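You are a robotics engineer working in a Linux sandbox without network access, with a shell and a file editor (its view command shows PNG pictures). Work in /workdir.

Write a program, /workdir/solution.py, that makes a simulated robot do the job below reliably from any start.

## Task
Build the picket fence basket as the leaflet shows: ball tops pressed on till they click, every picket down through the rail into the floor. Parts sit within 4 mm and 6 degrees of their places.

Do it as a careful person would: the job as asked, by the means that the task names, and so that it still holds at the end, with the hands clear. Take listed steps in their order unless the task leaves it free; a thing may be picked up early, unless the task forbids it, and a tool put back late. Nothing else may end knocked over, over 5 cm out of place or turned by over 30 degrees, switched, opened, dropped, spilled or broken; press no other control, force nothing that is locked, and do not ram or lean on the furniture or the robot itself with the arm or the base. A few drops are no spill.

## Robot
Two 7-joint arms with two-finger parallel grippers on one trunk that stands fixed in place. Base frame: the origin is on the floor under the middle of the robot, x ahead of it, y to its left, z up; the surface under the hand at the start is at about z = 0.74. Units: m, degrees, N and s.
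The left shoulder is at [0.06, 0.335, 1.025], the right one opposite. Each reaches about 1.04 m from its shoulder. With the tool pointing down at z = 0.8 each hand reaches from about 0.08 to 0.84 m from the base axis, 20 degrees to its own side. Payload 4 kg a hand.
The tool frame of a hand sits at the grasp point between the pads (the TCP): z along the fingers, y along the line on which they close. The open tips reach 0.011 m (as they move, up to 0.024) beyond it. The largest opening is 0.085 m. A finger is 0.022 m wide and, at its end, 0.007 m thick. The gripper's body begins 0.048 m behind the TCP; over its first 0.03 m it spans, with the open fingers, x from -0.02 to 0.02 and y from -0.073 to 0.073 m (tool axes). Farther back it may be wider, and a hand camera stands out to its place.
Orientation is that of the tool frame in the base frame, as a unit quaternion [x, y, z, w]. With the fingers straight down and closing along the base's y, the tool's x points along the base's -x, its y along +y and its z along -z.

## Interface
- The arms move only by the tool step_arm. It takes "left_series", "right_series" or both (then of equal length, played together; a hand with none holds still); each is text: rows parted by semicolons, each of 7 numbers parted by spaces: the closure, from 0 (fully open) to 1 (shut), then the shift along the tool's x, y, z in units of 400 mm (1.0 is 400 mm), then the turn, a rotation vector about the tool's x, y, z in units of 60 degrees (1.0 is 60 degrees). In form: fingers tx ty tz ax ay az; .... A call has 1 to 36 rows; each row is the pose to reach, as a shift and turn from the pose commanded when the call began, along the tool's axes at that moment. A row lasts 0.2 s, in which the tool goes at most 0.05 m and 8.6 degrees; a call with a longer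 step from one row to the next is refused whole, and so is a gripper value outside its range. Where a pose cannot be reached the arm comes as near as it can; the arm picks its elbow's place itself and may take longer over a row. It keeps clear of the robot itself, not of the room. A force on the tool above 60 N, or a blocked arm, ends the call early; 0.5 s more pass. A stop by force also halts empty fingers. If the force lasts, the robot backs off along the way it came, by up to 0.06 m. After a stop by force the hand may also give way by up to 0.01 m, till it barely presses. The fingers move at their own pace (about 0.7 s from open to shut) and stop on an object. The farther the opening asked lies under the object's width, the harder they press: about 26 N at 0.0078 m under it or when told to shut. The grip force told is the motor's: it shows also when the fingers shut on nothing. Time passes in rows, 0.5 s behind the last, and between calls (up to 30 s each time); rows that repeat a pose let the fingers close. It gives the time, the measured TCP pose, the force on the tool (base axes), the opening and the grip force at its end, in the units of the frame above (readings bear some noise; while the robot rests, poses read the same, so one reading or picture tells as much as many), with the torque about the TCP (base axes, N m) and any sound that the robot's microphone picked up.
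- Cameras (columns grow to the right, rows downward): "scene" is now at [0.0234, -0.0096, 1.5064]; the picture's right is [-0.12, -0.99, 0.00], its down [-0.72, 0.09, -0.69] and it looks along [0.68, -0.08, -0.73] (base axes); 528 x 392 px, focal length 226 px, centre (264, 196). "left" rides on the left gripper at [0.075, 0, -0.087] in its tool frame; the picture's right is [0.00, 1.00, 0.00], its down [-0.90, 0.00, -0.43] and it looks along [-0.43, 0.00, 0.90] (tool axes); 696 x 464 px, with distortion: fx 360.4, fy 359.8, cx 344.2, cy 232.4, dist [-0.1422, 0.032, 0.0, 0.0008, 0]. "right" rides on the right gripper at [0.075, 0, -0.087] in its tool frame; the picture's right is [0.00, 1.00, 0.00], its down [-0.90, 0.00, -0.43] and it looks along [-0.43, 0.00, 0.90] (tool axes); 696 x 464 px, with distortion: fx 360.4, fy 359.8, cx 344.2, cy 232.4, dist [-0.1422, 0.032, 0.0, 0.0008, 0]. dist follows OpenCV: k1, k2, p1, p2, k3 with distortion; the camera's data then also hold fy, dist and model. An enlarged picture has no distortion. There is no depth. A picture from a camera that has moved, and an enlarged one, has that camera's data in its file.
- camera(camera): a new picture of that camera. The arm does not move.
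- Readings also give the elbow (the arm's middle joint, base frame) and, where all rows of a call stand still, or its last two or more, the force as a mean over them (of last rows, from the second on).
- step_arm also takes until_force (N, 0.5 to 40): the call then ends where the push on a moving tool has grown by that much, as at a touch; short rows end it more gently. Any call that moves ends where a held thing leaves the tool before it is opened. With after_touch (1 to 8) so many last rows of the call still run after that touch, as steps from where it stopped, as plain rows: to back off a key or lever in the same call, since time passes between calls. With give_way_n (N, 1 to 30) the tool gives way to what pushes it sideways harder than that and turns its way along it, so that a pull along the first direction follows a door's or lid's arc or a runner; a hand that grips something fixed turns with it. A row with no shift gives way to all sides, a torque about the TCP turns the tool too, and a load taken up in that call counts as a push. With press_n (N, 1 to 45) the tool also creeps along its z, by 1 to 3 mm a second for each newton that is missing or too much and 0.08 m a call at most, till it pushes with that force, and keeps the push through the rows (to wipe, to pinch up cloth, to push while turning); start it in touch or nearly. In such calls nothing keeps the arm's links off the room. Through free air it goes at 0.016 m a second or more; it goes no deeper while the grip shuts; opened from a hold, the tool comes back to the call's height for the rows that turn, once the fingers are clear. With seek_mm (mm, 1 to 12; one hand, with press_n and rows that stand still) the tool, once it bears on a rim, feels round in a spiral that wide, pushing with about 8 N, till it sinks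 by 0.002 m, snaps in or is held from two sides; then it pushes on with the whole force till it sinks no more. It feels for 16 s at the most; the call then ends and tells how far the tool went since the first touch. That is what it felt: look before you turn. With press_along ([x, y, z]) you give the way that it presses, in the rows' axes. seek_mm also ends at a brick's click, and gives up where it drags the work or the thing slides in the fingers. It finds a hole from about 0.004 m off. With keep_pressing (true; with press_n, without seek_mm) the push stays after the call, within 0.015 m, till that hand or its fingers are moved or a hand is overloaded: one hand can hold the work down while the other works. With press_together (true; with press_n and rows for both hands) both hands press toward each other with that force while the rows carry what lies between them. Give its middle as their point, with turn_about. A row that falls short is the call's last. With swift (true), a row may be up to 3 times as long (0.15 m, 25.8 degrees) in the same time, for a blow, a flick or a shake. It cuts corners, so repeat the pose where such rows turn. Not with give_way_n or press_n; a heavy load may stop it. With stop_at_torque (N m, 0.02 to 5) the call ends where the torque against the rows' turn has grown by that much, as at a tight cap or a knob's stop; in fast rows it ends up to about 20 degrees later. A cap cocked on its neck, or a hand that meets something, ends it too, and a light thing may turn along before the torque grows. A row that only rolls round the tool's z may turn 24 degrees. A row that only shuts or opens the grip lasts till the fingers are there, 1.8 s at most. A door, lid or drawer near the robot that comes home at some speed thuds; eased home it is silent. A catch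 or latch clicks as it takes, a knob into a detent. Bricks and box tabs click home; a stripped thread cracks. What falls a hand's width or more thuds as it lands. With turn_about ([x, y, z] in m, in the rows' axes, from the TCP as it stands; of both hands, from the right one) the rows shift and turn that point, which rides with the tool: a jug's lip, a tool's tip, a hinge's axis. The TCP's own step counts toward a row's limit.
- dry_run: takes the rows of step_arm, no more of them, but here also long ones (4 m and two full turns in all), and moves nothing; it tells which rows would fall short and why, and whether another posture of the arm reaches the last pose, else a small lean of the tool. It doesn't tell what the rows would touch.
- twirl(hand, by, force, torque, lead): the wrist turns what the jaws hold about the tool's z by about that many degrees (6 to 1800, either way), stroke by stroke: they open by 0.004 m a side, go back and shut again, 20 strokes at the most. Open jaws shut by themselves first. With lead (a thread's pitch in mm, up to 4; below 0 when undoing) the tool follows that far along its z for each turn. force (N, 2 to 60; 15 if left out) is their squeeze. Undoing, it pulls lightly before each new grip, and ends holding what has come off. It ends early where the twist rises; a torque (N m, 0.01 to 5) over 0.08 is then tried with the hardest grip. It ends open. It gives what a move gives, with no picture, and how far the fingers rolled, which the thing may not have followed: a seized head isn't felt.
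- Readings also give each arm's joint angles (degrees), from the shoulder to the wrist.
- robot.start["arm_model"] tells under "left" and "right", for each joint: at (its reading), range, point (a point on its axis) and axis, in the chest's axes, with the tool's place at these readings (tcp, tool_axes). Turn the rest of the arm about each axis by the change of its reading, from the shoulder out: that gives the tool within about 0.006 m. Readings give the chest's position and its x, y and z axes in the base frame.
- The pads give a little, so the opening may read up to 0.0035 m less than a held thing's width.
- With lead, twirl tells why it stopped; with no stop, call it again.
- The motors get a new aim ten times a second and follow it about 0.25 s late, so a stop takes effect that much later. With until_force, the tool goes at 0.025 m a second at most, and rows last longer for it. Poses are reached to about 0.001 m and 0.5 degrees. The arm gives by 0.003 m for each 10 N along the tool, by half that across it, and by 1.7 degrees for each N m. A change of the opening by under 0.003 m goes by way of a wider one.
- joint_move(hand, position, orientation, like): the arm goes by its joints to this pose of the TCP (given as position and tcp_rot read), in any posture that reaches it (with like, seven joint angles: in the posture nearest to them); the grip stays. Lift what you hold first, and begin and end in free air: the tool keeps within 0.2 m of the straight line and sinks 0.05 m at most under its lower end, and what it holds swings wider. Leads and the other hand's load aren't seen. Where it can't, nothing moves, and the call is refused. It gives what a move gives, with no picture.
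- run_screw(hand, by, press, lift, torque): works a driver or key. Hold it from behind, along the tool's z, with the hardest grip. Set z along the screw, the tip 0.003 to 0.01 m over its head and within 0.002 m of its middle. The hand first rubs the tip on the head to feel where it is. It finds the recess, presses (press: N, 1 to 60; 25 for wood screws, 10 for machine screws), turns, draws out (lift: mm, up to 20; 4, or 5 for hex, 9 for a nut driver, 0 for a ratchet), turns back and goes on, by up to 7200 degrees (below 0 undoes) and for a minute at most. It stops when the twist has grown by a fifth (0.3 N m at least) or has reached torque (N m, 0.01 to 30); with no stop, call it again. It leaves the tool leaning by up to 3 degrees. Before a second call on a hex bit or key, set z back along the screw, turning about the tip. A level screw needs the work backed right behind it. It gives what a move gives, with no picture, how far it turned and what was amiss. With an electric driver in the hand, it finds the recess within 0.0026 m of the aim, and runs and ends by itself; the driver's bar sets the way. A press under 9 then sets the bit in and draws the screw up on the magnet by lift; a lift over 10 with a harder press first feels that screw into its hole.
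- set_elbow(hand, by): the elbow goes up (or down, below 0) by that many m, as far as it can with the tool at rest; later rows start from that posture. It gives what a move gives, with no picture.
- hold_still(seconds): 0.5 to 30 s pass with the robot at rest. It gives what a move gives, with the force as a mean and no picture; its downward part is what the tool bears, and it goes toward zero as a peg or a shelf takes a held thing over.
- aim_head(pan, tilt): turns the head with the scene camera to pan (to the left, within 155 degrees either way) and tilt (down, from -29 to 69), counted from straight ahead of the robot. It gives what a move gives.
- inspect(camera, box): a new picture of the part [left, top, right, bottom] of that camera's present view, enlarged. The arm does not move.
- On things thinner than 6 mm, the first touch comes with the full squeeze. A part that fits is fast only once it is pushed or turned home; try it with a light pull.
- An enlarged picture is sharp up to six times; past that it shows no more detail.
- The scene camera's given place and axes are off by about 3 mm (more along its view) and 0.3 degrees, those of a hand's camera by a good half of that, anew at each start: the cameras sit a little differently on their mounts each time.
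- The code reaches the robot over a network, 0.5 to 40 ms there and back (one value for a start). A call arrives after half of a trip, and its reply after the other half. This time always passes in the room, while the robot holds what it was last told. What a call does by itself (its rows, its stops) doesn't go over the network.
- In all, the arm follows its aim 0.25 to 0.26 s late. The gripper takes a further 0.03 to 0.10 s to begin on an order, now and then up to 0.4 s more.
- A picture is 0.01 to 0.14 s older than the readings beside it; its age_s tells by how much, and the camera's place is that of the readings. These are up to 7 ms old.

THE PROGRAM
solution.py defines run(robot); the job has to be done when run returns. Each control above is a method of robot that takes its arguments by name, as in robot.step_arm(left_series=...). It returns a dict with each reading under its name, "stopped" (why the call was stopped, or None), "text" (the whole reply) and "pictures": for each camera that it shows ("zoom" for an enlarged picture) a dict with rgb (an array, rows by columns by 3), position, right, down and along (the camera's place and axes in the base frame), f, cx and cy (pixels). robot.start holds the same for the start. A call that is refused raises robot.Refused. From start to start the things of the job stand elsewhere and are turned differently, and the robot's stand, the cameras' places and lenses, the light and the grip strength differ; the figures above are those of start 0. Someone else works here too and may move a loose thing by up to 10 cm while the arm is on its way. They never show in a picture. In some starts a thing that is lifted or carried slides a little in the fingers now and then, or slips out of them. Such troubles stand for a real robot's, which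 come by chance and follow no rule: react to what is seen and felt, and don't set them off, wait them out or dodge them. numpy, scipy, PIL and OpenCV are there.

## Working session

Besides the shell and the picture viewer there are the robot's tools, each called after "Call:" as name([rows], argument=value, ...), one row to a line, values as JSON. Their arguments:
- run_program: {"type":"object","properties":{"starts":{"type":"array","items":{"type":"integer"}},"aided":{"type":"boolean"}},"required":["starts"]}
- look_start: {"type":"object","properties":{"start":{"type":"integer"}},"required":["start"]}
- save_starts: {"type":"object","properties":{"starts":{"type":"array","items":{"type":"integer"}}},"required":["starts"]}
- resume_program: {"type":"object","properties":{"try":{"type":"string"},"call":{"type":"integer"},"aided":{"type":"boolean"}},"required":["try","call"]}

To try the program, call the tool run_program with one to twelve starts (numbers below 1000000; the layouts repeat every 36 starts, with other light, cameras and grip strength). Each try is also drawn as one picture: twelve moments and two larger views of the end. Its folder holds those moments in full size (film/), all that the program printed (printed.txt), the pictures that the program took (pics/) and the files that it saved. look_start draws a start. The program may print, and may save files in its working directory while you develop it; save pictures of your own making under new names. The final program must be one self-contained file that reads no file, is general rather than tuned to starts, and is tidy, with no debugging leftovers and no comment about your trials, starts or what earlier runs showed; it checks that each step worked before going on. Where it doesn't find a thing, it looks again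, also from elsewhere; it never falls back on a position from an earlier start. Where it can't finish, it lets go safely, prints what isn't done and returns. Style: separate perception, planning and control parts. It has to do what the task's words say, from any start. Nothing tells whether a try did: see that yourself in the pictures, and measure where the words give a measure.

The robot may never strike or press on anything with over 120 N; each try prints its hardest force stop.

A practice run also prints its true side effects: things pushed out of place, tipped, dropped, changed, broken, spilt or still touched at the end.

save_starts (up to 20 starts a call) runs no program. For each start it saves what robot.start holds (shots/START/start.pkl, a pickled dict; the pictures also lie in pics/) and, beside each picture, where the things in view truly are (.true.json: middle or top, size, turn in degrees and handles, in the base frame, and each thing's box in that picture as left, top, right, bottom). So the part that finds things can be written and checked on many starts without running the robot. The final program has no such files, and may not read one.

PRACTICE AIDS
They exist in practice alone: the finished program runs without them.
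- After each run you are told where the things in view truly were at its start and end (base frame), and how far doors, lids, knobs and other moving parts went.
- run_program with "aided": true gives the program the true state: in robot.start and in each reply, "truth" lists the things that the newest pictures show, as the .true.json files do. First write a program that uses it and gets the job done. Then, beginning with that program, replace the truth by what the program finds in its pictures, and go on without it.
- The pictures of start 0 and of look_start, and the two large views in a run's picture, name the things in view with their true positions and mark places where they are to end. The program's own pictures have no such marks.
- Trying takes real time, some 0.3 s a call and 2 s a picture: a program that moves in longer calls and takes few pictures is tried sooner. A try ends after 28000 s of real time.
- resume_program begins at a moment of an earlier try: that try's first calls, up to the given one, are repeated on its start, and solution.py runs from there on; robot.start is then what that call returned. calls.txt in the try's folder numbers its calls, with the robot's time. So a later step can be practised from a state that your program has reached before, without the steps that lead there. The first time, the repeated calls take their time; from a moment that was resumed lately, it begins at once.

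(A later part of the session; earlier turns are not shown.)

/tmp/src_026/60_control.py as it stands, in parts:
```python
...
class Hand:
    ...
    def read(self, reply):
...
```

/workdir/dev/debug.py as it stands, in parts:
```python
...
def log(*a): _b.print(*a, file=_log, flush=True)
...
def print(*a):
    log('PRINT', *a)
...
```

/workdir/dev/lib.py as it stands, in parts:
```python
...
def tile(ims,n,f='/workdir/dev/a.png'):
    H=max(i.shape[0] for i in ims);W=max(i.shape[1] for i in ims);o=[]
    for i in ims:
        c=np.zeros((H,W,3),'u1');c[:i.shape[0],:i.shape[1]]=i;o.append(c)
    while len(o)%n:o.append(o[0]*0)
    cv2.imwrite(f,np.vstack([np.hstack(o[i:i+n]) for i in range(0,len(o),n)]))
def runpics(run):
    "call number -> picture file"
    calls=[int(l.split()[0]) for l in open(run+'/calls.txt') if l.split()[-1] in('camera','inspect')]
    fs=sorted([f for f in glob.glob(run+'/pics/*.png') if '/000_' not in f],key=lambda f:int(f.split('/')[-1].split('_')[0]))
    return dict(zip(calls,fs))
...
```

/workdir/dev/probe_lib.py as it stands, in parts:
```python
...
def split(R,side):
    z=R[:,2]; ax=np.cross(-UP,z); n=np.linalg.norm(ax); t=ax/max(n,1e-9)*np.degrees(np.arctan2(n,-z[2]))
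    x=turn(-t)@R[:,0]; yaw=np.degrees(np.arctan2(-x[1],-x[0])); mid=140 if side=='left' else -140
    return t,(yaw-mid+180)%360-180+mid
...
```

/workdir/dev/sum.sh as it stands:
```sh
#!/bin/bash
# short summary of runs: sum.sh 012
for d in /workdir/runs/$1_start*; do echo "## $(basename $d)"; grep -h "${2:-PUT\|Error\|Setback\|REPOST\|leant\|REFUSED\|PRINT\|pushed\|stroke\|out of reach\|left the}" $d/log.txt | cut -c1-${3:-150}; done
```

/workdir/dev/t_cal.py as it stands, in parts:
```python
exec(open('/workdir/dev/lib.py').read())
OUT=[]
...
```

Call:
run_program(starts=[103,110,105,112,113,114,115,116,117,118,119,120], aided=true)

```text
start 103: the program ran to its end; ended at 988 s after 401 calls; force stops 0; side effects: none; picture: runs/030_start103/film.png
truly, at the start (base frame, m): fence rail middle [0.57, 0.18, 0.77], turned -90.0 degrees; fence post middle [0.41, 0.261, 0.813], turned -90.0 degrees; fence post middle [0.41, 0.207, 0.813], turned -90.0 degrees; fence post middle [0.41, 0.153, 0.813], turned -90.0 degrees; fence post middle [0.41, 0.099, 0.813], turned -90.0 degrees; fence picket middle [0.502, -0.295, 0.822], turned -90.0 degrees; heart picket middle [0.591, -0.295, 0.836], turned -90.0 degrees; fence picket middle [0.412, -0.24, 0.822], turned -90.0 degrees; fence picket middle [0.502, -0.24, 0.822], turned -90.0 degrees; fence picket middle [0.592, -0.24, 0.822], turned -90.0 degrees; fence picket middle [0.592, -0.405, 0.822], turned -90.0 degrees; fence picket middle [0.412, -0.35, 0.822], turned -90.0 degrees; fence picket middle [0.502, -0.35, 0.822], turned -90.0 degrees; fence picket middle [0.592, -0.35, 0.822], turned -90.0 degrees; fence picket middle [0.412, -0.295, 0.822], turned -90.0 degrees; ball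 top middle [0.753, -0.123, 0.751], turned -117.0 degrees
truly, at the end (base frame, m): fence rail middle [0.551, -0.07, 0.858], turned -90.0 degrees; fence post middle [0.486, 0.018, 0.815], turned -104.0 degrees; fence post middle [0.614, 0.018, 0.815], turned -91.0 degrees; fence post middle [0.486, -0.158, 0.815], turned -104.0 degrees; fence post middle [0.614, -0.157, 0.815], turned -76.0 degrees; fence picket middle [0.487, -0.026, 0.826], turned -90.0 degrees; heart picket middle [0.487, -0.07, 0.84], turned -90.0 degrees; fence picket middle [0.615, -0.027, 0.826], turned -90.0 degrees; fence picket middle [0.614, -0.113, 0.826], turned -90.0 degrees; fence picket middle [0.53, -0.157, 0.826], turned 0.0 degrees; fence picket middle [0.487, -0.113, 0.826], turned -90.0 degrees; fence picket middle [0.53, 0.019, 0.826], turned 0.0 degrees; fence picket middle [0.571, 0.018, 0.826], turned 0.0 degrees; fence picket middle [0.572, -0.158, 0.826], turned 0.0 degrees; fence picket middle [0.614, -0.07, 0.826], turned -90.0 degrees; ball top middle [0.486, -0.158, 0.877], turned 150.0 degrees

start 110: the program ran to its end; ended at 759 s after 317 calls; force stops 0; side effects: none; picture: runs/030_start110/film.png
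truly, at the start (base frame, m): fence rail middle [0.52, 0.28, 0.77], turned -90.0 degrees; fence post middle [0.36, 0.361, 0.813], turned -90.0 degrees; fence post middle [0.36, 0.307, 0.813], turned -90.0 degrees; fence post middle [0.36, 0.253, 0.813], turned -90.0 degrees; fence post middle [0.36, 0.199, 0.813], turned -90.0 degrees; fence picket middle [0.452, -0.195, 0.822], turned -90.0 degrees; heart picket middle [0.541, -0.195, 0.836], turned -90.0 degrees; fence picket middle [0.362, -0.14, 0.822], turned -90.0 degrees; fence picket middle [0.452, -0.14, 0.822], turned -90.0 degrees; fence picket middle [0.542, -0.14, 0.822], turned -90.0 degrees; fence picket middle [0.542, -0.305, 0.822], turned -90.0 degrees; fence picket middle [0.362, -0.25, 0.822], turned -90.0 degrees; fence picket middle [0.452, -0.25, 0.822], turned -90.0 degrees; fence picket middle [0.542, -0.25, 0.822], turned -90.0 degrees; fence picket middle [0.362, -0.195, 0.822], turned -90.0 degrees; ball top middle [0.362, 0.451, 0.755], turned 12.0 degrees
truly, at the end (base frame, m): fence rail middle [0.5, 0.03, 0.858], turned -90.0 degrees; fence post middle [0.564, 0.118, 0.815], turned -105.0 degrees; fence post middle [0.436, -0.058, 0.815], turned -119.0 degrees; fence post middle [0.436, 0.118, 0.815], turned -105.0 degrees; fence post middle [0.564, -0.058, 0.815], turned -90.0 degrees; fence picket middle [0.436, 0.073, 0.826], turned -90.0 degrees; heart picket middle [0.436, 0.03, 0.84], turned -90.0 degrees; fence picket middle [0.564, 0.073, 0.826], turned -90.0 degrees; fence picket middle [0.564, -0.013, 0.826], turned -90.0 degrees; fence picket middle [0.479, -0.058, 0.826], turned -180.0 degrees; fence picket middle [0.436, -0.013, 0.826], turned -90.0 degrees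; fence picket middle [0.564, 0.03, 0.826], turned -90.0 degrees; fence picket middle [0.479, 0.118, 0.826], turned 0.0 degrees; fence picket middle [0.521, -0.058, 0.826], turned 0.0 degrees; fence picket middle [0.521, 0.118, 0.826], turned -180.0 degrees; ball top middle [0.564, -0.058, 0.877], turned -18.0 degrees

start 105: the program ran to its end; ended at 835 s after 352 calls; force stops 0; side effects: none; picture: runs/030_start105/film.png
truly, at the start (base frame, m): fence rail middle [0.52, 0.28, 0.77], turned -90.0 degrees; fence post middle [0.36, 0.361, 0.813], turned -90.0 degrees; fence post middle [0.36, 0.307, 0.813], turned -90.0 degrees; fence post middle [0.36, 0.253, 0.813], turned -90.0 degrees; fence post middle [0.36, 0.199, 0.813], turned -90.0 degrees; fence picket middle [0.452, -0.195, 0.822], turned -90.0 degrees; heart picket middle [0.541, -0.195, 0.836], turned -90.0 degrees; fence picket middle [0.362, -0.14, 0.822], turned -90.0 degrees; fence picket middle [0.452, -0.14, 0.822], turned -90.0 degrees; fence picket middle [0.542, -0.14, 0.822], turned -90.0 degrees; fence picket middle [0.542, -0.305, 0.822], turned -90.0 degrees; fence picket middle [0.362, -0.25, 0.822], turned -90.0 degrees; fence picket middle [0.452, -0.25, 0.822], turned -90.0 degrees; fence picket middle [0.542, -0.25, 0.822], turned -90.0 degrees; fence picket middle [0.362, -0.195, 0.822], turned -90.0 degrees; ball top middle [0.304, -0.044, 0.767], turned 39.0 degrees
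truly, at the end (base frame, m): fence rail middle [0.5, 0.03, 0.858], turned -90.0 degrees; fence post middle [0.564, 0.118, 0.815], turned -105.0 degrees; fence post middle [0.436, -0.058, 0.815], turned -137.0 degrees; fence post middle [0.436, 0.118, 0.815], turned -105.0 degrees; fence post middle [0.564, -0.058, 0.815], turned -89.0 degrees; fence picket middle [0.436, 0.074, 0.826], turned -90.0 degrees; heart picket middle [0.436, 0.03, 0.84], turned -90.0 degrees; fence picket middle [0.564, 0.073, 0.826], turned -90.0 degrees; fence picket middle [0.564, -0.012, 0.826], turned -90.0 degrees; fence picket middle [0.479, -0.058, 0.826], turned -180.0 degrees; fence picket middle [0.436, -0.013, 0.826], turned -90.0 degrees; fence picket middle [0.564, 0.03, 0.826], turned -90.0 degrees; fence picket middle [0.479, 0.118, 0.826], turned 0.0 degrees; fence picket middle [0.521, -0.058, 0.826], turned 0.0 degrees; fence picket middle [0.521, 0.118, 0.826], turned -180.0 degrees; ball top middle [0.564, 0.118, 0.877], turned 83.0 degrees

start 112: the program ran to its end; ended at 803 s after 326 calls; force stops 0; side effects: none; picture: runs/030_start112/film.png
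truly, at the start (base frame, m): fence rail middle [0.47, 0.23, 0.77], turned -90.0 degrees; fence post middle [0.31, 0.311, 0.813], turned -90.0 degrees; fence post middle [0.31, 0.257, 0.813], turned -90.0 degrees; fence post middle [0.31, 0.203, 0.813], turned -90.0 degrees; fence post middle [0.31, 0.149, 0.813], turned -90.0 degrees; fence picket middle [0.402, -0.245, 0.822], turned -90.0 degrees; heart picket middle [0.491, -0.245, 0.836], turned -90.0 degrees; fence picket middle [0.312, -0.19, 0.822], turned -90.0 degrees; fence picket middle [0.402, -0.19, 0.822], turned -90.0 degrees; fence picket middle [0.492, -0.19, 0.822], turned -90.0 degrees; fence picket middle [0.492, -0.355, 0.822], turned -90.0 degrees; fence picket middle [0.312, -0.3, 0.822], turned -90.0 degrees; fence picket middle [0.402, -0.3, 0.822], turned -90.0 degrees; fence picket middle [0.492, -0.3, 0.822], turned -90.0 degrees; fence picket middle [0.312, -0.245, 0.822], turned -90.0 degrees; ball top middle [0.317, 0.017, 0.767], turned 38.0 degrees
truly, at the end (base frame, m): fence rail middle [0.45, -0.02, 0.858], turned -90.0 degrees; fence post middle [0.386, 0.068, 0.815], turned -120.0 degrees; fence post middle [0.386, -0.108, 0.815], turned -105.0 degrees; fence post middle [0.514, 0.068, 0.815], turned -75.0 degrees; fence post middle [0.514, -0.108, 0.815], turned -90.0 degrees; fence picket middle [0.386, 0.023, 0.826], turned -90.0 degrees; heart picket middle [0.386, -0.02, 0.84], turned -90.0 degrees; fence picket middle [0.515, 0.023, 0.826], turned -90.0 degrees; fence picket middle [0.514, -0.062, 0.826], turned -90.0 degrees; fence picket middle [0.429, -0.108, 0.826], turned -180.0 degrees; fence picket middle [0.386, -0.063, 0.826], turned -90.0 degrees;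 fence picket middle [0.429, 0.068, 0.826], turned 0.0 degrees; fence picket middle [0.471, 0.068, 0.826], turned 0.0 degrees; fence picket middle [0.471, -0.107, 0.826], turned 0.0 degrees; fence picket middle [0.514, -0.02, 0.826], turned -90.0 degrees; ball top middle [0.514, -0.108, 0.877], turned 67.0 degrees

start 113: the program ran to its end; ended at 675 s after 294 calls; force stops 0; side effects: none; picture: runs/030_start113/film.png
truly, at the start (base frame, m): fence rail middle [0.62, 0.28, 0.77], turned -90.0 degrees; fence post middle [0.46, 0.361, 0.813], turned -90.0 degrees; fence post middle [0.46, 0.307, 0.813], turned -90.0 degrees; fence post middle [0.46, 0.253, 0.813], turned -90.0 degrees; fence post middle [0.46, 0.199, 0.813], turned -90.0 degrees; fence picket middle [0.552, -0.195, 0.822], turned -90.0 degrees; heart picket middle [0.641, -0.195, 0.836], turned -90.0 degrees; fence picket middle [0.462, -0.14, 0.822], turned -90.0 degrees; fence picket middle [0.552, -0.14, 0.822], turned -90.0 degrees; fence picket middle [0.642, -0.14, 0.822], turned -90.0 degrees; fence picket middle [0.642, -0.305, 0.822], turned -90.0 degrees; fence picket middle [0.462, -0.25, 0.822], turned -90.0 degrees; fence picket middle [0.552, -0.25, 0.822], turned -90.0 degrees; fence picket middle [0.642, -0.25, 0.822], turned -90.0 degrees; fence picket middle [0.462, -0.195, 0.822], turned -90.0 degrees; ball top middle [0.455, -0.085, 0.767], turned 157.0 degrees
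truly, at the end (base frame, m): fence rail middle [0.6, 0.03, 0.858], turned -90.0 degrees; fence post middle [0.536, -0.058, 0.815], turned -120.0 degrees; fence post middle [0.536, 0.118, 0.815], turned -105.0 degrees; fence post middle [0.664, 0.118, 0.815], turned -90.0 degrees; fence post middle [0.664, -0.058, 0.815], turned -60.0 degrees; fence picket middle [0.536, 0.073, 0.826], turned -90.0 degrees; heart picket middle [0.536, 0.03, 0.84], turned -90.0 degrees; fence picket middle [0.664, -0.013, 0.826], turned -90.0 degrees; fence picket middle [0.664, 0.074, 0.826], turned -90.0 degrees; fence picket middle [0.579, -0.058, 0.826], turned -180.0 degrees; fence picket middle [0.535, -0.013, 0.826], turned -90.0 degrees; fence picket middle [0.664, 0.031, 0.826], turned -90.0 degrees; fence picket middle [0.579, 0.118, 0.826], turned 180.0 degrees; fence picket middle [0.621, -0.057, 0.826], turned -180.0 degrees; fence picket middle [0.621, 0.118, 0.826], turned 180.0 degrees; ball top middle [0.536, 0.118, 0.877], turned 173.0 degrees

start 114: the program ran to its end; ended at 798 s after 344 calls; force stops 0; side effects: none; picture: runs/030_start114/film.png
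truly, at the start (base frame, m): fence rail middle [0.57, 0.23, 0.77], turned -90.0 degrees; fence post middle [0.41, 0.311, 0.813], turned -90.0 degrees; fence post middle [0.41, 0.257, 0.813], turned -90.0 degrees; fence post middle [0.41, 0.203, 0.813], turned -90.0 degrees; fence post middle [0.41, 0.149, 0.813], turned -90.0 degrees; fence picket middle [0.502, -0.245, 0.822], turned -90.0 degrees; heart picket middle [0.591, -0.245, 0.836], turned -90.0 degrees; fence picket middle [0.412, -0.19, 0.822], turned -90.0 degrees; fence picket middle [0.502, -0.19, 0.822], turned -90.0 degrees; fence picket middle [0.592, -0.19, 0.822], turned -90.0 degrees; fence picket middle [0.592, -0.355, 0.822], turned -90.0 degrees; fence picket middle [0.412, -0.3, 0.822], turned -90.0 degrees; fence picket middle [0.502, -0.3, 0.822], turned -90.0 degrees; fence picket middle [0.592, -0.3, 0.822], turned -90.0 degrees; fence picket middle [0.412, -0.245, 0.822], turned -90.0 degrees; ball top middle [0.391, -0.085, 0.767], turned 166.0 degrees
truly, at the end (base frame, m): fence rail middle [0.551, -0.02, 0.858], turned -90.0 degrees; fence post middle [0.486, -0.108, 0.815], turned -120.0 degrees; fence post middle [0.615, 0.067, 0.815], turned -90.0 degrees; fence post middle [0.487, 0.068, 0.815], turned -90.0 degrees; fence post middle [0.614, -0.109, 0.815], turned -90.0 degrees; fence picket middle [0.487, 0.023, 0.826], turned -90.0 degrees; heart picket middle [0.486, -0.02, 0.84], turned -90.0 degrees; fence picket middle [0.615, 0.022, 0.826], turned -90.0 degrees; fence picket middle [0.614, -0.063, 0.826], turned -90.0 degrees; fence picket middle [0.529, -0.108, 0.826], turned 180.0 degrees; fence picket middle [0.487, -0.063, 0.826], turned -90.0 degrees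; fence picket middle [0.53, 0.068, 0.826], turned 0.0 degrees; fence picket middle [0.572, 0.068, 0.826], turned 0.0 degrees; fence picket middle [0.571, -0.108, 0.826], turned 0.0 degrees; fence picket middle [0.614, -0.02, 0.826], turned -90.0 degrees; ball top middle [0.487, 0.068, 0.877], turned -179.0 degrees

start 115: the program ran to its end; ended at 811 s after 342 calls; force stops 0; side effects: none; picture: runs/030_start115/film.png
truly, at the start (base frame, m): fence rail middle [0.52, 0.28, 0.77], turned -90.0 degrees; fence post middle [0.36, 0.361, 0.813], turned -90.0 degrees; fence post middle [0.36, 0.307, 0.813], turned -90.0 degrees; fence post middle [0.36, 0.253, 0.813], turned -90.0 degrees; fence post middle [0.36, 0.199, 0.813], turned -90.0 degrees; fence picket middle [0.452, -0.195, 0.822], turned -90.0 degrees; heart picket middle [0.541, -0.195, 0.836], turned -90.0 degrees; fence picket middle [0.362, -0.14, 0.822], turned -90.0 degrees; fence picket middle [0.452, -0.14, 0.822], turned -90.0 degrees; fence picket middle [0.542, -0.14, 0.822], turned -90.0 degrees; fence picket middle [0.542, -0.305, 0.822], turned -90.0 degrees; fence picket middle [0.362, -0.25, 0.822], turned -90.0 degrees; fence picket middle [0.452, -0.25, 0.822], turned -90.0 degrees; fence picket middle [0.542, -0.25, 0.822], turned -90.0 degrees; fence picket middle [0.362, -0.195, 0.822], turned -90.0 degrees; ball top middle [0.378, 0.474, 0.751], turned -75.0 degrees
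truly, at the end (base frame, m): fence rail middle [0.501, 0.03, 0.858], turned -90.0 degrees; fence post middle [0.565, 0.119, 0.815], turned -105.0 degrees; fence post middle [0.437, -0.057, 0.815], turned -120.0 degrees; fence post middle [0.437, 0.119, 0.815], turned -105.0 degrees; fence post middle [0.565, -0.057, 0.815], turned -90.0 degrees; fence picket middle [0.437, 0.074, 0.826], turned -90.0 degrees; heart picket middle [0.437, 0.03, 0.84], turned -90.0 degrees; fence picket middle [0.565, 0.074, 0.826], turned -90.0 degrees; fence picket middle [0.565, -0.012, 0.826], turned -90.0 degrees; fence picket middle [0.48, -0.058, 0.826], turned -180.0 degrees; fence picket middle [0.437, -0.013, 0.826], turned -90.0 degrees; fence picket middle [0.565, 0.031, 0.826], turned -90.0 degrees; fence picket middle [0.48, 0.118, 0.826], turned 0.0 degrees; fence picket middle [0.522, -0.057, 0.826], turned 0.0 degrees; fence picket middle [0.522, 0.118, 0.826], turned -180.0 degrees; ball top middle [0.564, 0.119, 0.877], turned -105.0 degrees

start 116: the program ran to its end; ended at 697 s after 301 calls; force stops 0; side effects: none; picture: runs/030_start116/film.png
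truly, at the start (base frame, m): fence rail middle [0.47, 0.28, 0.77], turned -90.0 degrees; fence post middle [0.31, 0.361, 0.813], turned -90.0 degrees; fence post middle [0.31, 0.307, 0.813], turned -90.0 degrees; fence post middle [0.31, 0.253, 0.813], turned -90.0 degrees; fence post middle [0.31, 0.199, 0.813], turned -90.0 degrees; fence picket middle [0.402, -0.195, 0.822], turned -90.0 degrees; heart picket middle [0.491, -0.195, 0.836], turned -90.0 degrees; fence picket middle [0.312, -0.14, 0.822], turned -90.0 degrees; fence picket middle [0.402, -0.14, 0.822], turned -90.0 degrees; fence picket middle [0.492, -0.14, 0.822], turned -90.0 degrees; fence picket middle [0.492, -0.305, 0.822], turned -90.0 degrees; fence picket middle [0.312, -0.25, 0.822], turned -90.0 degrees; fence picket middle [0.402, -0.25, 0.822], turned -90.0 degrees; fence picket middle [0.492, -0.25, 0.822], turned -90.0 degrees; fence picket middle [0.312, -0.195, 0.822], turned -90.0 degrees; ball top middle [0.236, -0.221, 0.755], turned 137.0 degrees
truly, at the end (base frame, m): fence rail middle [0.45, 0.03, 0.858], turned -90.0 degrees; fence post middle [0.386, 0.118, 0.815], turned -120.0 degrees; fence post middle [0.386, -0.058, 0.815], turned -122.0 degrees; fence post middle [0.514, 0.118, 0.815], turned -76.0 degrees; fence post middle [0.514, -0.058, 0.815], turned -76.0 degrees; fence picket middle [0.514, -0.012, 0.826], turned -90.0 degrees; heart picket middle [0.386, 0.03, 0.84], turned -90.0 degrees; fence picket middle [0.386, 0.073, 0.826], turned -90.0 degrees; fence picket middle [0.514, 0.073, 0.826], turned -90.0 degrees; fence picket middle [0.429, -0.058, 0.826], turned 180.0 degrees; fence picket middle [0.386, -0.013, 0.826], turned -90.0 degrees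; fence picket middle [0.428, 0.118, 0.826], turned -180.0 degrees; fence picket middle [0.514, 0.03, 0.826], turned -90.0 degrees; fence picket middle [0.471, -0.058, 0.826], turned 0.0 degrees; fence picket middle [0.47, 0.118, 0.826], turned -180.0 degrees; ball top middle [0.514, -0.058, 0.877], turned -163.0 degrees

start 117: the program ran to its end; ended at 641 s after 286 calls; force stops 0; side effects: none; picture: runs/030_start117/film.png
truly, at the start (base frame, m): fence rail middle [0.62, 0.33, 0.77], turned -90.0 degrees; fence post middle [0.46, 0.411, 0.813], turned -90.0 degrees; fence post middle [0.46, 0.357, 0.813], turned -90.0 degrees; fence post middle [0.46, 0.303, 0.813], turned -90.0 degrees; fence post middle [0.46, 0.249, 0.813], turned -90.0 degrees; fence picket middle [0.552, -0.145, 0.822], turned -90.0 degrees; heart picket middle [0.641, -0.145, 0.836], turned -90.0 degrees; fence picket middle [0.462, -0.09, 0.822], turned -90.0 degrees; fence picket middle [0.552, -0.09, 0.822], turned -90.0 degrees; fence picket middle [0.642, -0.09, 0.822], turned -90.0 degrees; fence picket middle [0.642, -0.255, 0.822], turned -90.0 degrees; fence picket middle [0.462, -0.2, 0.822], turned -90.0 degrees; fence picket middle [0.552, -0.2, 0.822], turned -90.0 degrees; fence picket middle [0.642, -0.2, 0.822], turned -90.0 degrees; fence picket middle [0.462, -0.145, 0.822], turned -90.0 degrees; ball top middle [0.424, 0.481, 0.755], turned -96.0 degrees
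truly, at the end (base frame, m): fence rail middle [0.6, 0.08, 0.858], turned -90.0 degrees; fence post middle [0.535, 0.168, 0.815], turned -120.0 degrees; fence post middle [0.536, -0.008, 0.815], turned -121.0 degrees; fence post middle [0.663, 0.168, 0.815], turned -90.0 degrees; fence post middle [0.664, -0.008, 0.815], turned -102.0 degrees; fence picket middle [0.664, 0.124, 0.826], turned -90.0 degrees; heart picket middle [0.535, 0.08, 0.84], turned -90.0 degrees; fence picket middle [0.536, 0.123, 0.826], turned -90.0 degrees; fence picket middle [0.664, 0.037, 0.826], turned -90.0 degrees; fence picket middle [0.579, -0.008, 0.826], turned -180.0 degrees; fence picket middle [0.536, 0.037, 0.826], turned -90.0 degrees; fence picket middle [0.663, 0.08, 0.826], turned -90.0 degrees; fence picket middle [0.62, 0.168, 0.826], turned 0.0 degrees; fence picket middle [0.621, -0.008, 0.826], turned -180.0 degrees; fence picket middle [0.578, 0.168, 0.826], turned -180.0 degrees; ball top middle [0.536, -0.008, 0.877], turned -143.0 degrees

start 118: the program ran to its end; ended at 645 s after 283 calls; force stops 0; side effects: none; picture: runs/030_start118/film.png
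truly, at the start (base frame, m): fence rail middle [0.57, 0.33, 0.77], turned -90.0 degrees; fence post middle [0.41, 0.411, 0.813], turned -90.0 degrees; fence post middle [0.41, 0.357, 0.813], turned -90.0 degrees; fence post middle [0.41, 0.303, 0.813], turned -90.0 degrees; fence post middle [0.41, 0.249, 0.813], turned -90.0 degrees; fence picket middle [0.502, -0.145, 0.822], turned -90.0 degrees; heart picket middle [0.591, -0.145, 0.836], turned -90.0 degrees; fence picket middle [0.412, -0.09, 0.822], turned -90.0 degrees; fence picket middle [0.502, -0.09, 0.822], turned -90.0 degrees; fence picket middle [0.592, -0.09, 0.822], turned -90.0 degrees; fence picket middle [0.592, -0.255, 0.822], turned -90.0 degrees; fence picket middle [0.412, -0.2, 0.822], turned -90.0 degrees; fence picket middle [0.502, -0.2, 0.822], turned -90.0 degrees; fence picket middle [0.592, -0.2, 0.822], turned -90.0 degrees; fence picket middle [0.412, -0.145, 0.822], turned -90.0 degrees; ball top middle [0.33, 0.081, 0.755], turned 148.0 degrees
truly, at the end (base frame, m): fence rail middle [0.55, 0.08, 0.858], turned -90.0 degrees; fence post middle [0.614, -0.008, 0.815], turned -120.0 degrees; fence post middle [0.486, 0.168, 0.815], turned -105.0 degrees; fence post middle [0.614, 0.168, 0.815], turned -90.0 degrees; fence post middle [0.486, -0.008, 0.815], turned -105.0 degrees; fence picket middle [0.486, 0.123, 0.826], turned -90.0 degrees; heart picket middle [0.486, 0.08, 0.84], turned -90.0 degrees; fence picket middle [0.614, 0.123, 0.826], turned -90.0 degrees; fence picket middle [0.614, 0.037, 0.826], turned -90.0 degrees; fence picket middle [0.571, -0.008, 0.826], turned -180.0 degrees; fence picket middle [0.486, 0.037, 0.826], turned -90.0 degrees; fence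 picket middle [0.614, 0.08, 0.826], turned -90.0 degrees; fence picket middle [0.529, 0.168, 0.826], turned 0.0 degrees; fence picket middle [0.529, -0.008, 0.826], turned 0.0 degrees; fence picket middle [0.571, 0.169, 0.826], turned 180.0 degrees; ball top middle [0.614, 0.168, 0.877], turned -167.0 degrees

start 119: the program ran to its end; ended at 786 s after 330 calls; force stops 0; side effects: none; picture: runs/030_start119/film.png
truly, at the start (base frame, m): fence rail middle [0.52, 0.23, 0.77], turned -90.0 degrees; fence post middle [0.36, 0.311, 0.813], turned -90.0 degrees; fence post middle [0.36, 0.257, 0.813], turned -90.0 degrees; fence post middle [0.36, 0.203, 0.813], turned -90.0 degrees; fence post middle [0.36, 0.149, 0.813], turned -90.0 degrees; fence picket middle [0.452, -0.245, 0.822], turned -90.0 degrees; heart picket middle [0.541, -0.245, 0.836], turned -90.0 degrees; fence picket middle [0.362, -0.19, 0.822], turned -90.0 degrees; fence picket middle [0.452, -0.19, 0.822], turned -90.0 degrees; fence picket middle [0.542, -0.19, 0.822], turned -90.0 degrees; fence picket middle [0.542, -0.355, 0.822], turned -90.0 degrees; fence picket middle [0.362, -0.3, 0.822], turned -90.0 degrees; fence picket middle [0.452, -0.3, 0.822], turned -90.0 degrees; fence picket middle [0.542, -0.3, 0.822], turned -90.0 degrees; fence picket middle [0.362, -0.245, 0.822], turned -90.0 degrees; ball top middle [0.582, -0.181, 0.767], turned 101.0 degrees
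truly, at the end (base frame, m): fence rail middle [0.5, -0.02, 0.858], turned -90.0 degrees; fence post middle [0.436, -0.108, 0.815], turned -120.0 degrees; fence post middle [0.565, 0.068, 0.815], turned -90.0 degrees; fence post middle [0.565, -0.108, 0.815], turned -90.0 degrees; fence post middle [0.437, 0.068, 0.815], turned -90.0 degrees; fence picket middle [0.436, 0.023, 0.826], turned -90.0 degrees; heart picket middle [0.436, -0.02, 0.84], turned -90.0 degrees; fence picket middle [0.565, 0.023, 0.826], turned -90.0 degrees; fence picket middle [0.565, -0.063, 0.826], turned -90.0 degrees; fence picket middle [0.48, -0.108, 0.826], turned -180.0 degrees; fence picket middle [0.437, -0.063, 0.826], turned -90.0 degrees; fence picket middle [0.479, 0.068, 0.826], turned 0.0 degrees; fence picket middle [0.521, 0.068, 0.826], turned 0.0 degrees; fence picket middle [0.522, -0.108, 0.826], turned 0.0 degrees; fence picket middle [0.565, -0.02, 0.826], turned -90.0 degrees; ball top middle [0.436, -0.108, 0.877], turned 117.0 degrees

start 120: the program ran to its end; ended at 964 s after 398 calls; force stops 0; side effects: none; picture: runs/030_start120/film.png
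truly, at the start (base frame, m): fence rail middle [0.57, 0.33, 0.77], turned -90.0 degrees; fence post middle [0.41, 0.411, 0.813], turned -90.0 degrees; fence post middle [0.41, 0.357, 0.813], turned -90.0 degrees; fence post middle [0.41, 0.303, 0.813], turned -90.0 degrees; fence post middle [0.41, 0.249, 0.813], turned -90.0 degrees; fence picket middle [0.502, -0.145, 0.822], turned -90.0 degrees; heart picket middle [0.591, -0.145, 0.836], turned -90.0 degrees; fence picket middle [0.412, -0.09, 0.822], turned -90.0 degrees; fence picket middle [0.502, -0.09, 0.822], turned -90.0 degrees; fence picket middle [0.592, -0.09, 0.822], turned -90.0 degrees; fence picket middle [0.592, -0.255, 0.822], turned -90.0 degrees; fence picket middle [0.412, -0.2, 0.822], turned -90.0 degrees; fence picket middle [0.502, -0.2, 0.822], turned -90.0 degrees; fence picket middle [0.592, -0.2, 0.822], turned -90.0 degrees; fence picket middle [0.412, -0.145, 0.822], turned -90.0 degrees; ball top middle [0.356, 0.243, 0.767], turned 122.0 degrees
truly, at the end (base frame, m): fence rail middle [0.549, 0.08, 0.858], turned -90.0 degrees; fence post middle [0.614, -0.008, 0.815], turned -120.0 degrees; fence post middle [0.486, 0.168, 0.815], turned -104.0 degrees; fence post middle [0.614, 0.168, 0.815], turned -90.0 degrees; fence post middle [0.486, -0.008, 0.815], turned -105.0 degrees; fence picket middle [0.486, 0.123, 0.826], turned -90.0 degrees; heart picket middle [0.486, 0.081, 0.84], turned -90.0 degrees; fence picket middle [0.613, 0.123, 0.826], turned -90.0 degrees; fence picket middle [0.614, 0.038, 0.826], turned -90.0 degrees; fence picket middle [0.571, -0.007, 0.826], turned 180.0 degrees; fence picket middle [0.486, 0.038, 0.826], turned -90.0 degrees; fence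 picket middle [0.614, 0.081, 0.826], turned -90.0 degrees; fence picket middle [0.571, 0.168, 0.826], turned 0.0 degrees; fence picket middle [0.529, -0.007, 0.826], turned 0.0 degrees; fence picket middle [0.529, 0.168, 0.826], turned -180.0 degrees; ball top middle [0.614, -0.008, 0.877], turned 138.0 degrees
```

```bash
cd /workdir && cp -r src /tmp/src_030 && dev/sum.sh 030 "PRINT\|Error\|REFUSED\|leant\|REVIEW\|PRESS\|TRAY\|MAT" 100; echo; python - <<'E'
import glob,re
# lift checks: measured slide against the true one
for run in sorted(glob.glob('/workdir/runs/02[6]_start*')+glob.glob('/workdir/runs/030_start*')):
    L=open(run+'/log.txt').read().split('\n')
    for i,l in enumerate(L):
        if l.startswith('LIFT'):
            v=float(l.split()[-1]); t=[x for x in L[i-4:i] if 'TRUE' in x]
            z=float(re.findall(r'base \[(.*?)\]',t[-1])[0].split()[-1]) if t else 0
            if v>7 or abs(z)>4: print(run[14:],L[i-1].split()[0],v,z)
E
awk '$4=="camera"{printf "%s ",$1}' runs/028_start105/calls.txt
```

```text
## 030_start103
TRAY [0. 0. 0.] 0.03
PRESS pink picket -0.2
TRAY [0. 0. 0.] 0.03
## 030_start105
TRAY [0. 0. 0.] -0.04
PRINT Setback: the ball top is no longer where it was.
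TRAY [ 0.  -0.1  0. ] -0.04
## 030_start110
TRAY [0. 0. 0.] 0.01
## 030_start112
TRAY [-0.  0.  0.] 0.04
## 030_start113
## 030_start114
TRAY [ 0.1 -0.6  0. ] -0.20
MAT [0.2 0.3 0. ] -0.04 1.00
## 030_start115
## 030_start116
PRESS white picket -0.5
## 030_start117
## 030_start118
## 030_start119
TRAY [0. 0. 0.] -0.02
## 030_start120
PRINT Setback: the ball top is no longer where it was.
TRAY [0.  0.1 0. ] 0.02
TRAY [0. 0. 0.] 0.02

6 9 11 13 16 18 20 22 49 133 144 207 252 265 279 293 307 331 354 378 391 404 417 430 443 456 
```

```bash
cd /workdir && cat > /tmp/j.py <<'E'
exec(open('/workdir/dev/lib.py').read())
ims=[]
for run in ('028_start105','027_start95'):
    R=runpics('/workdir/runs/'+run)
    ks=[k for k in sorted(R) if k>25 and 'right' in R[k]]
    for k in ks[:16]:
        im=cv2.imread(R[k])[130:330,245:445].copy(); cv2.putText(im,run[9:]+':%d'%k,(4,16),0,.55,(0,255,0),2); ims.append(im)
    while len(ims)%8: ims.append(ims[0]*0)
tile(ims,8)
E
python /tmp/j.py
```

```text
(no output)
```

View /workdir/dev/a.png

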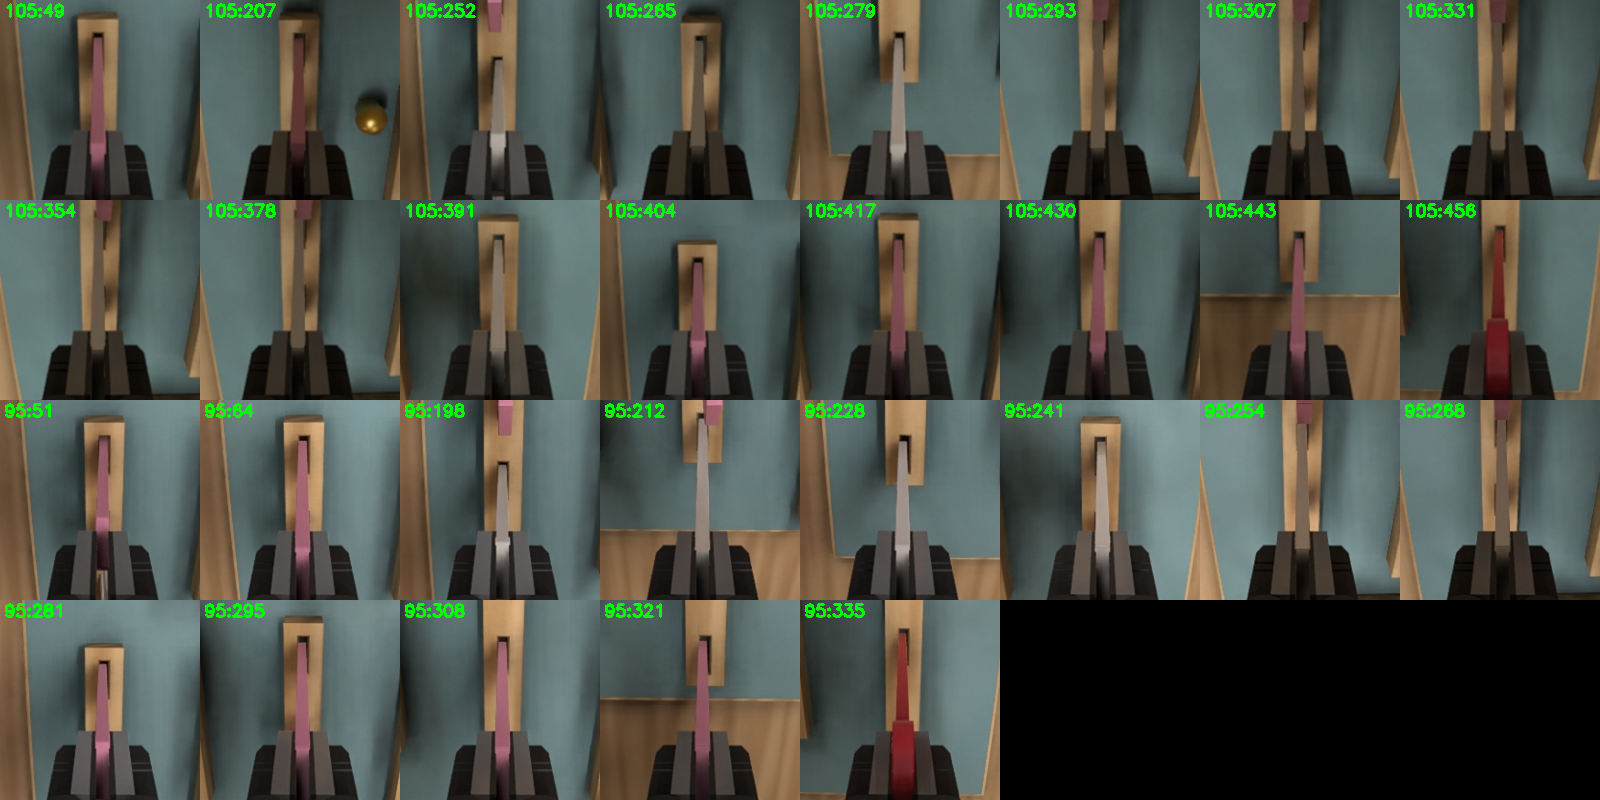

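```bash
cd /workdir && sed -n 195,260p src/45_search.py && grep -n "slide_in_fingers\|check_lift\|SLIDE_ALLOWANCE" src/*.py
```

```text
    rough = [best_of(poses_along(shape, *line), 0.003) for line in best_lines(all_clues, origin(relief.kit)[2])]
    rough = sorted(rough, key=lambda fit: -fit[0])[:6] + [best_of(np.array(guesses), 0.003)]
    return sorted((polished(pose) for _, pose in rough), key=lambda fit: -fit[0])


def measure_part(views, shape, pose):
    """Refines a part's pose on close views. Also gives the share of its outline that fits."""
    lit_face = shape in (PICKET, HEART) and abs(pose[2, 0]) > 0.6

    def outline(eye):
        samples = silhouette(shape, eye + shape.middle)
        if lit_face:
            samples[:, 0, 0] = np.sign(eye[0]) * shape.thickness / 2
        return carry_outline(shift(-shape.middle), samples)

    flips = (0, 180) if shape is POST else (180 * (shape is RAIL and tilt_of(pose) > 90),)
    freedom = [0.004, 0.004, 0.006, 3, 3, 10 if shape.thickness else 0]
    fits = [fit_outline(views, pose @ shift(shape.middle) @ turn(flip * EY), outline, freedom,
                        (0.004, 0.003, 0.002, 0.001), any_change) for flip in flips]
    centred, share = max(fits, key=lambda fit: fit[1])
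    log("flips", [fit[1] for fit in fits])
    return centred @ shift(-shape.middle), share


def slide_in_fingers(view, shape, pose):
    """How far a held picket has sunk under this pose. Its top shows as the end of the shade between the pads.

    Gives 0 if the camera looks too nearly along the picket to tell.
    """
    slides = np.arange(-0.004, 0.029, 0.0005)
    corners = carry(pose, [(0, sign * shape.half_width(shape.top), shape.top) for sign in (-1, 1)])
    top = min(corners, key=lambda corner: np.linalg.norm(corner - view.eye))
    light = ndimage.gaussian_filter1d(view.colours(top - slides[:, None] * EZ)[:, 0], 1)
    slide = slides[np.argmin(light + 3 * np.gradient(light))]
    return slide if slide * np.hypot(*unit(top - view.eye)[:2]) > 0.003 else 0.0


def measure_held(clues, shape, tool, hold):
    """The pose of a stick that may have slid and swung between the pads, and the share of its outline that fits."""
    pivot = shift(0, 0, FINGERTIP - 0.008)
    swings = np.array([tool @ pivot @ turn(angle * EY) @ shift(aside * EX) @ inverse(pivot) @ hold
                       for angle in range(-60, 61, 2) for aside in np.arange(-0.009, 0.01, 0.003)])
    poses = (swings[:, None] @ [shift(-slide * EZ) for slide in np.arange(-0.015, 0.04, 0.003)]).reshape(-1, 4, 4)
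    return fit_outline([clues.view], poses[np.argmax(clues.votes(shape, poses, 0.003))], partial(silhouette, shape),
                       [0, 0.003, 0.006, 3, 0, 0], (0.004, 0.003, 0.002, 0.001), any_change)


def painted_share(views, shape, pose, colour):
    """The share of a part's visible middle line that has its paint."""
    points = carry(pose, cutout(shape)[1])
    seen = np.concatenate([has_paint(view.colours(points), colour)[view.shows(points, view.project(points))]
                           for view in views])
    return seen.sum() / max(len(seen), 4)


def shows_part(view, shape, pose, colour):
    """Whether a view bears out that a part is at about this pose."""
    if shape is BALL:
        ring = edge_circle(origin(pose), 0.007, 1, axis(view.pose, 0), axis(view.pose, 1))[:, 0]
        return np.median(goldness(view.colours(ring))) > 0.5
    pose, share = fit_outline([view], pose, partial(silhouette, shape), [0.0005, 0.0005, 0.004, 0.5, 0.5, 0],
                              (0.004, 0.002, 0.0015), any_change)
    return share + painted_share([view], shape, pose, colour) > 0.75


src/45_search.py:220:def slide_in_fingers(view, shape, pose):
src/55_grasp.py:2:SLIDE_ALLOWANCE = 0.010
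src/55_grasp.py:98:    return np.concatenate([hand_points(opening), carry(hold, part), carry(hold, part - SLIDE_ALLOWANCE * EZ)])
src/70_job.py:40:            self.check_lift(hand, stance.pose, part.place)
src/70_job.py:43:    def check_lift(self, hand, pose, place):
src/70_job.py:46:        slide = slide_in_fingers(hand.camera.picture(), part.shape, hand.pose @ hand.hold)
src/70_job.py:48:        if slide > SLIDE_ALLOWANCE:
```

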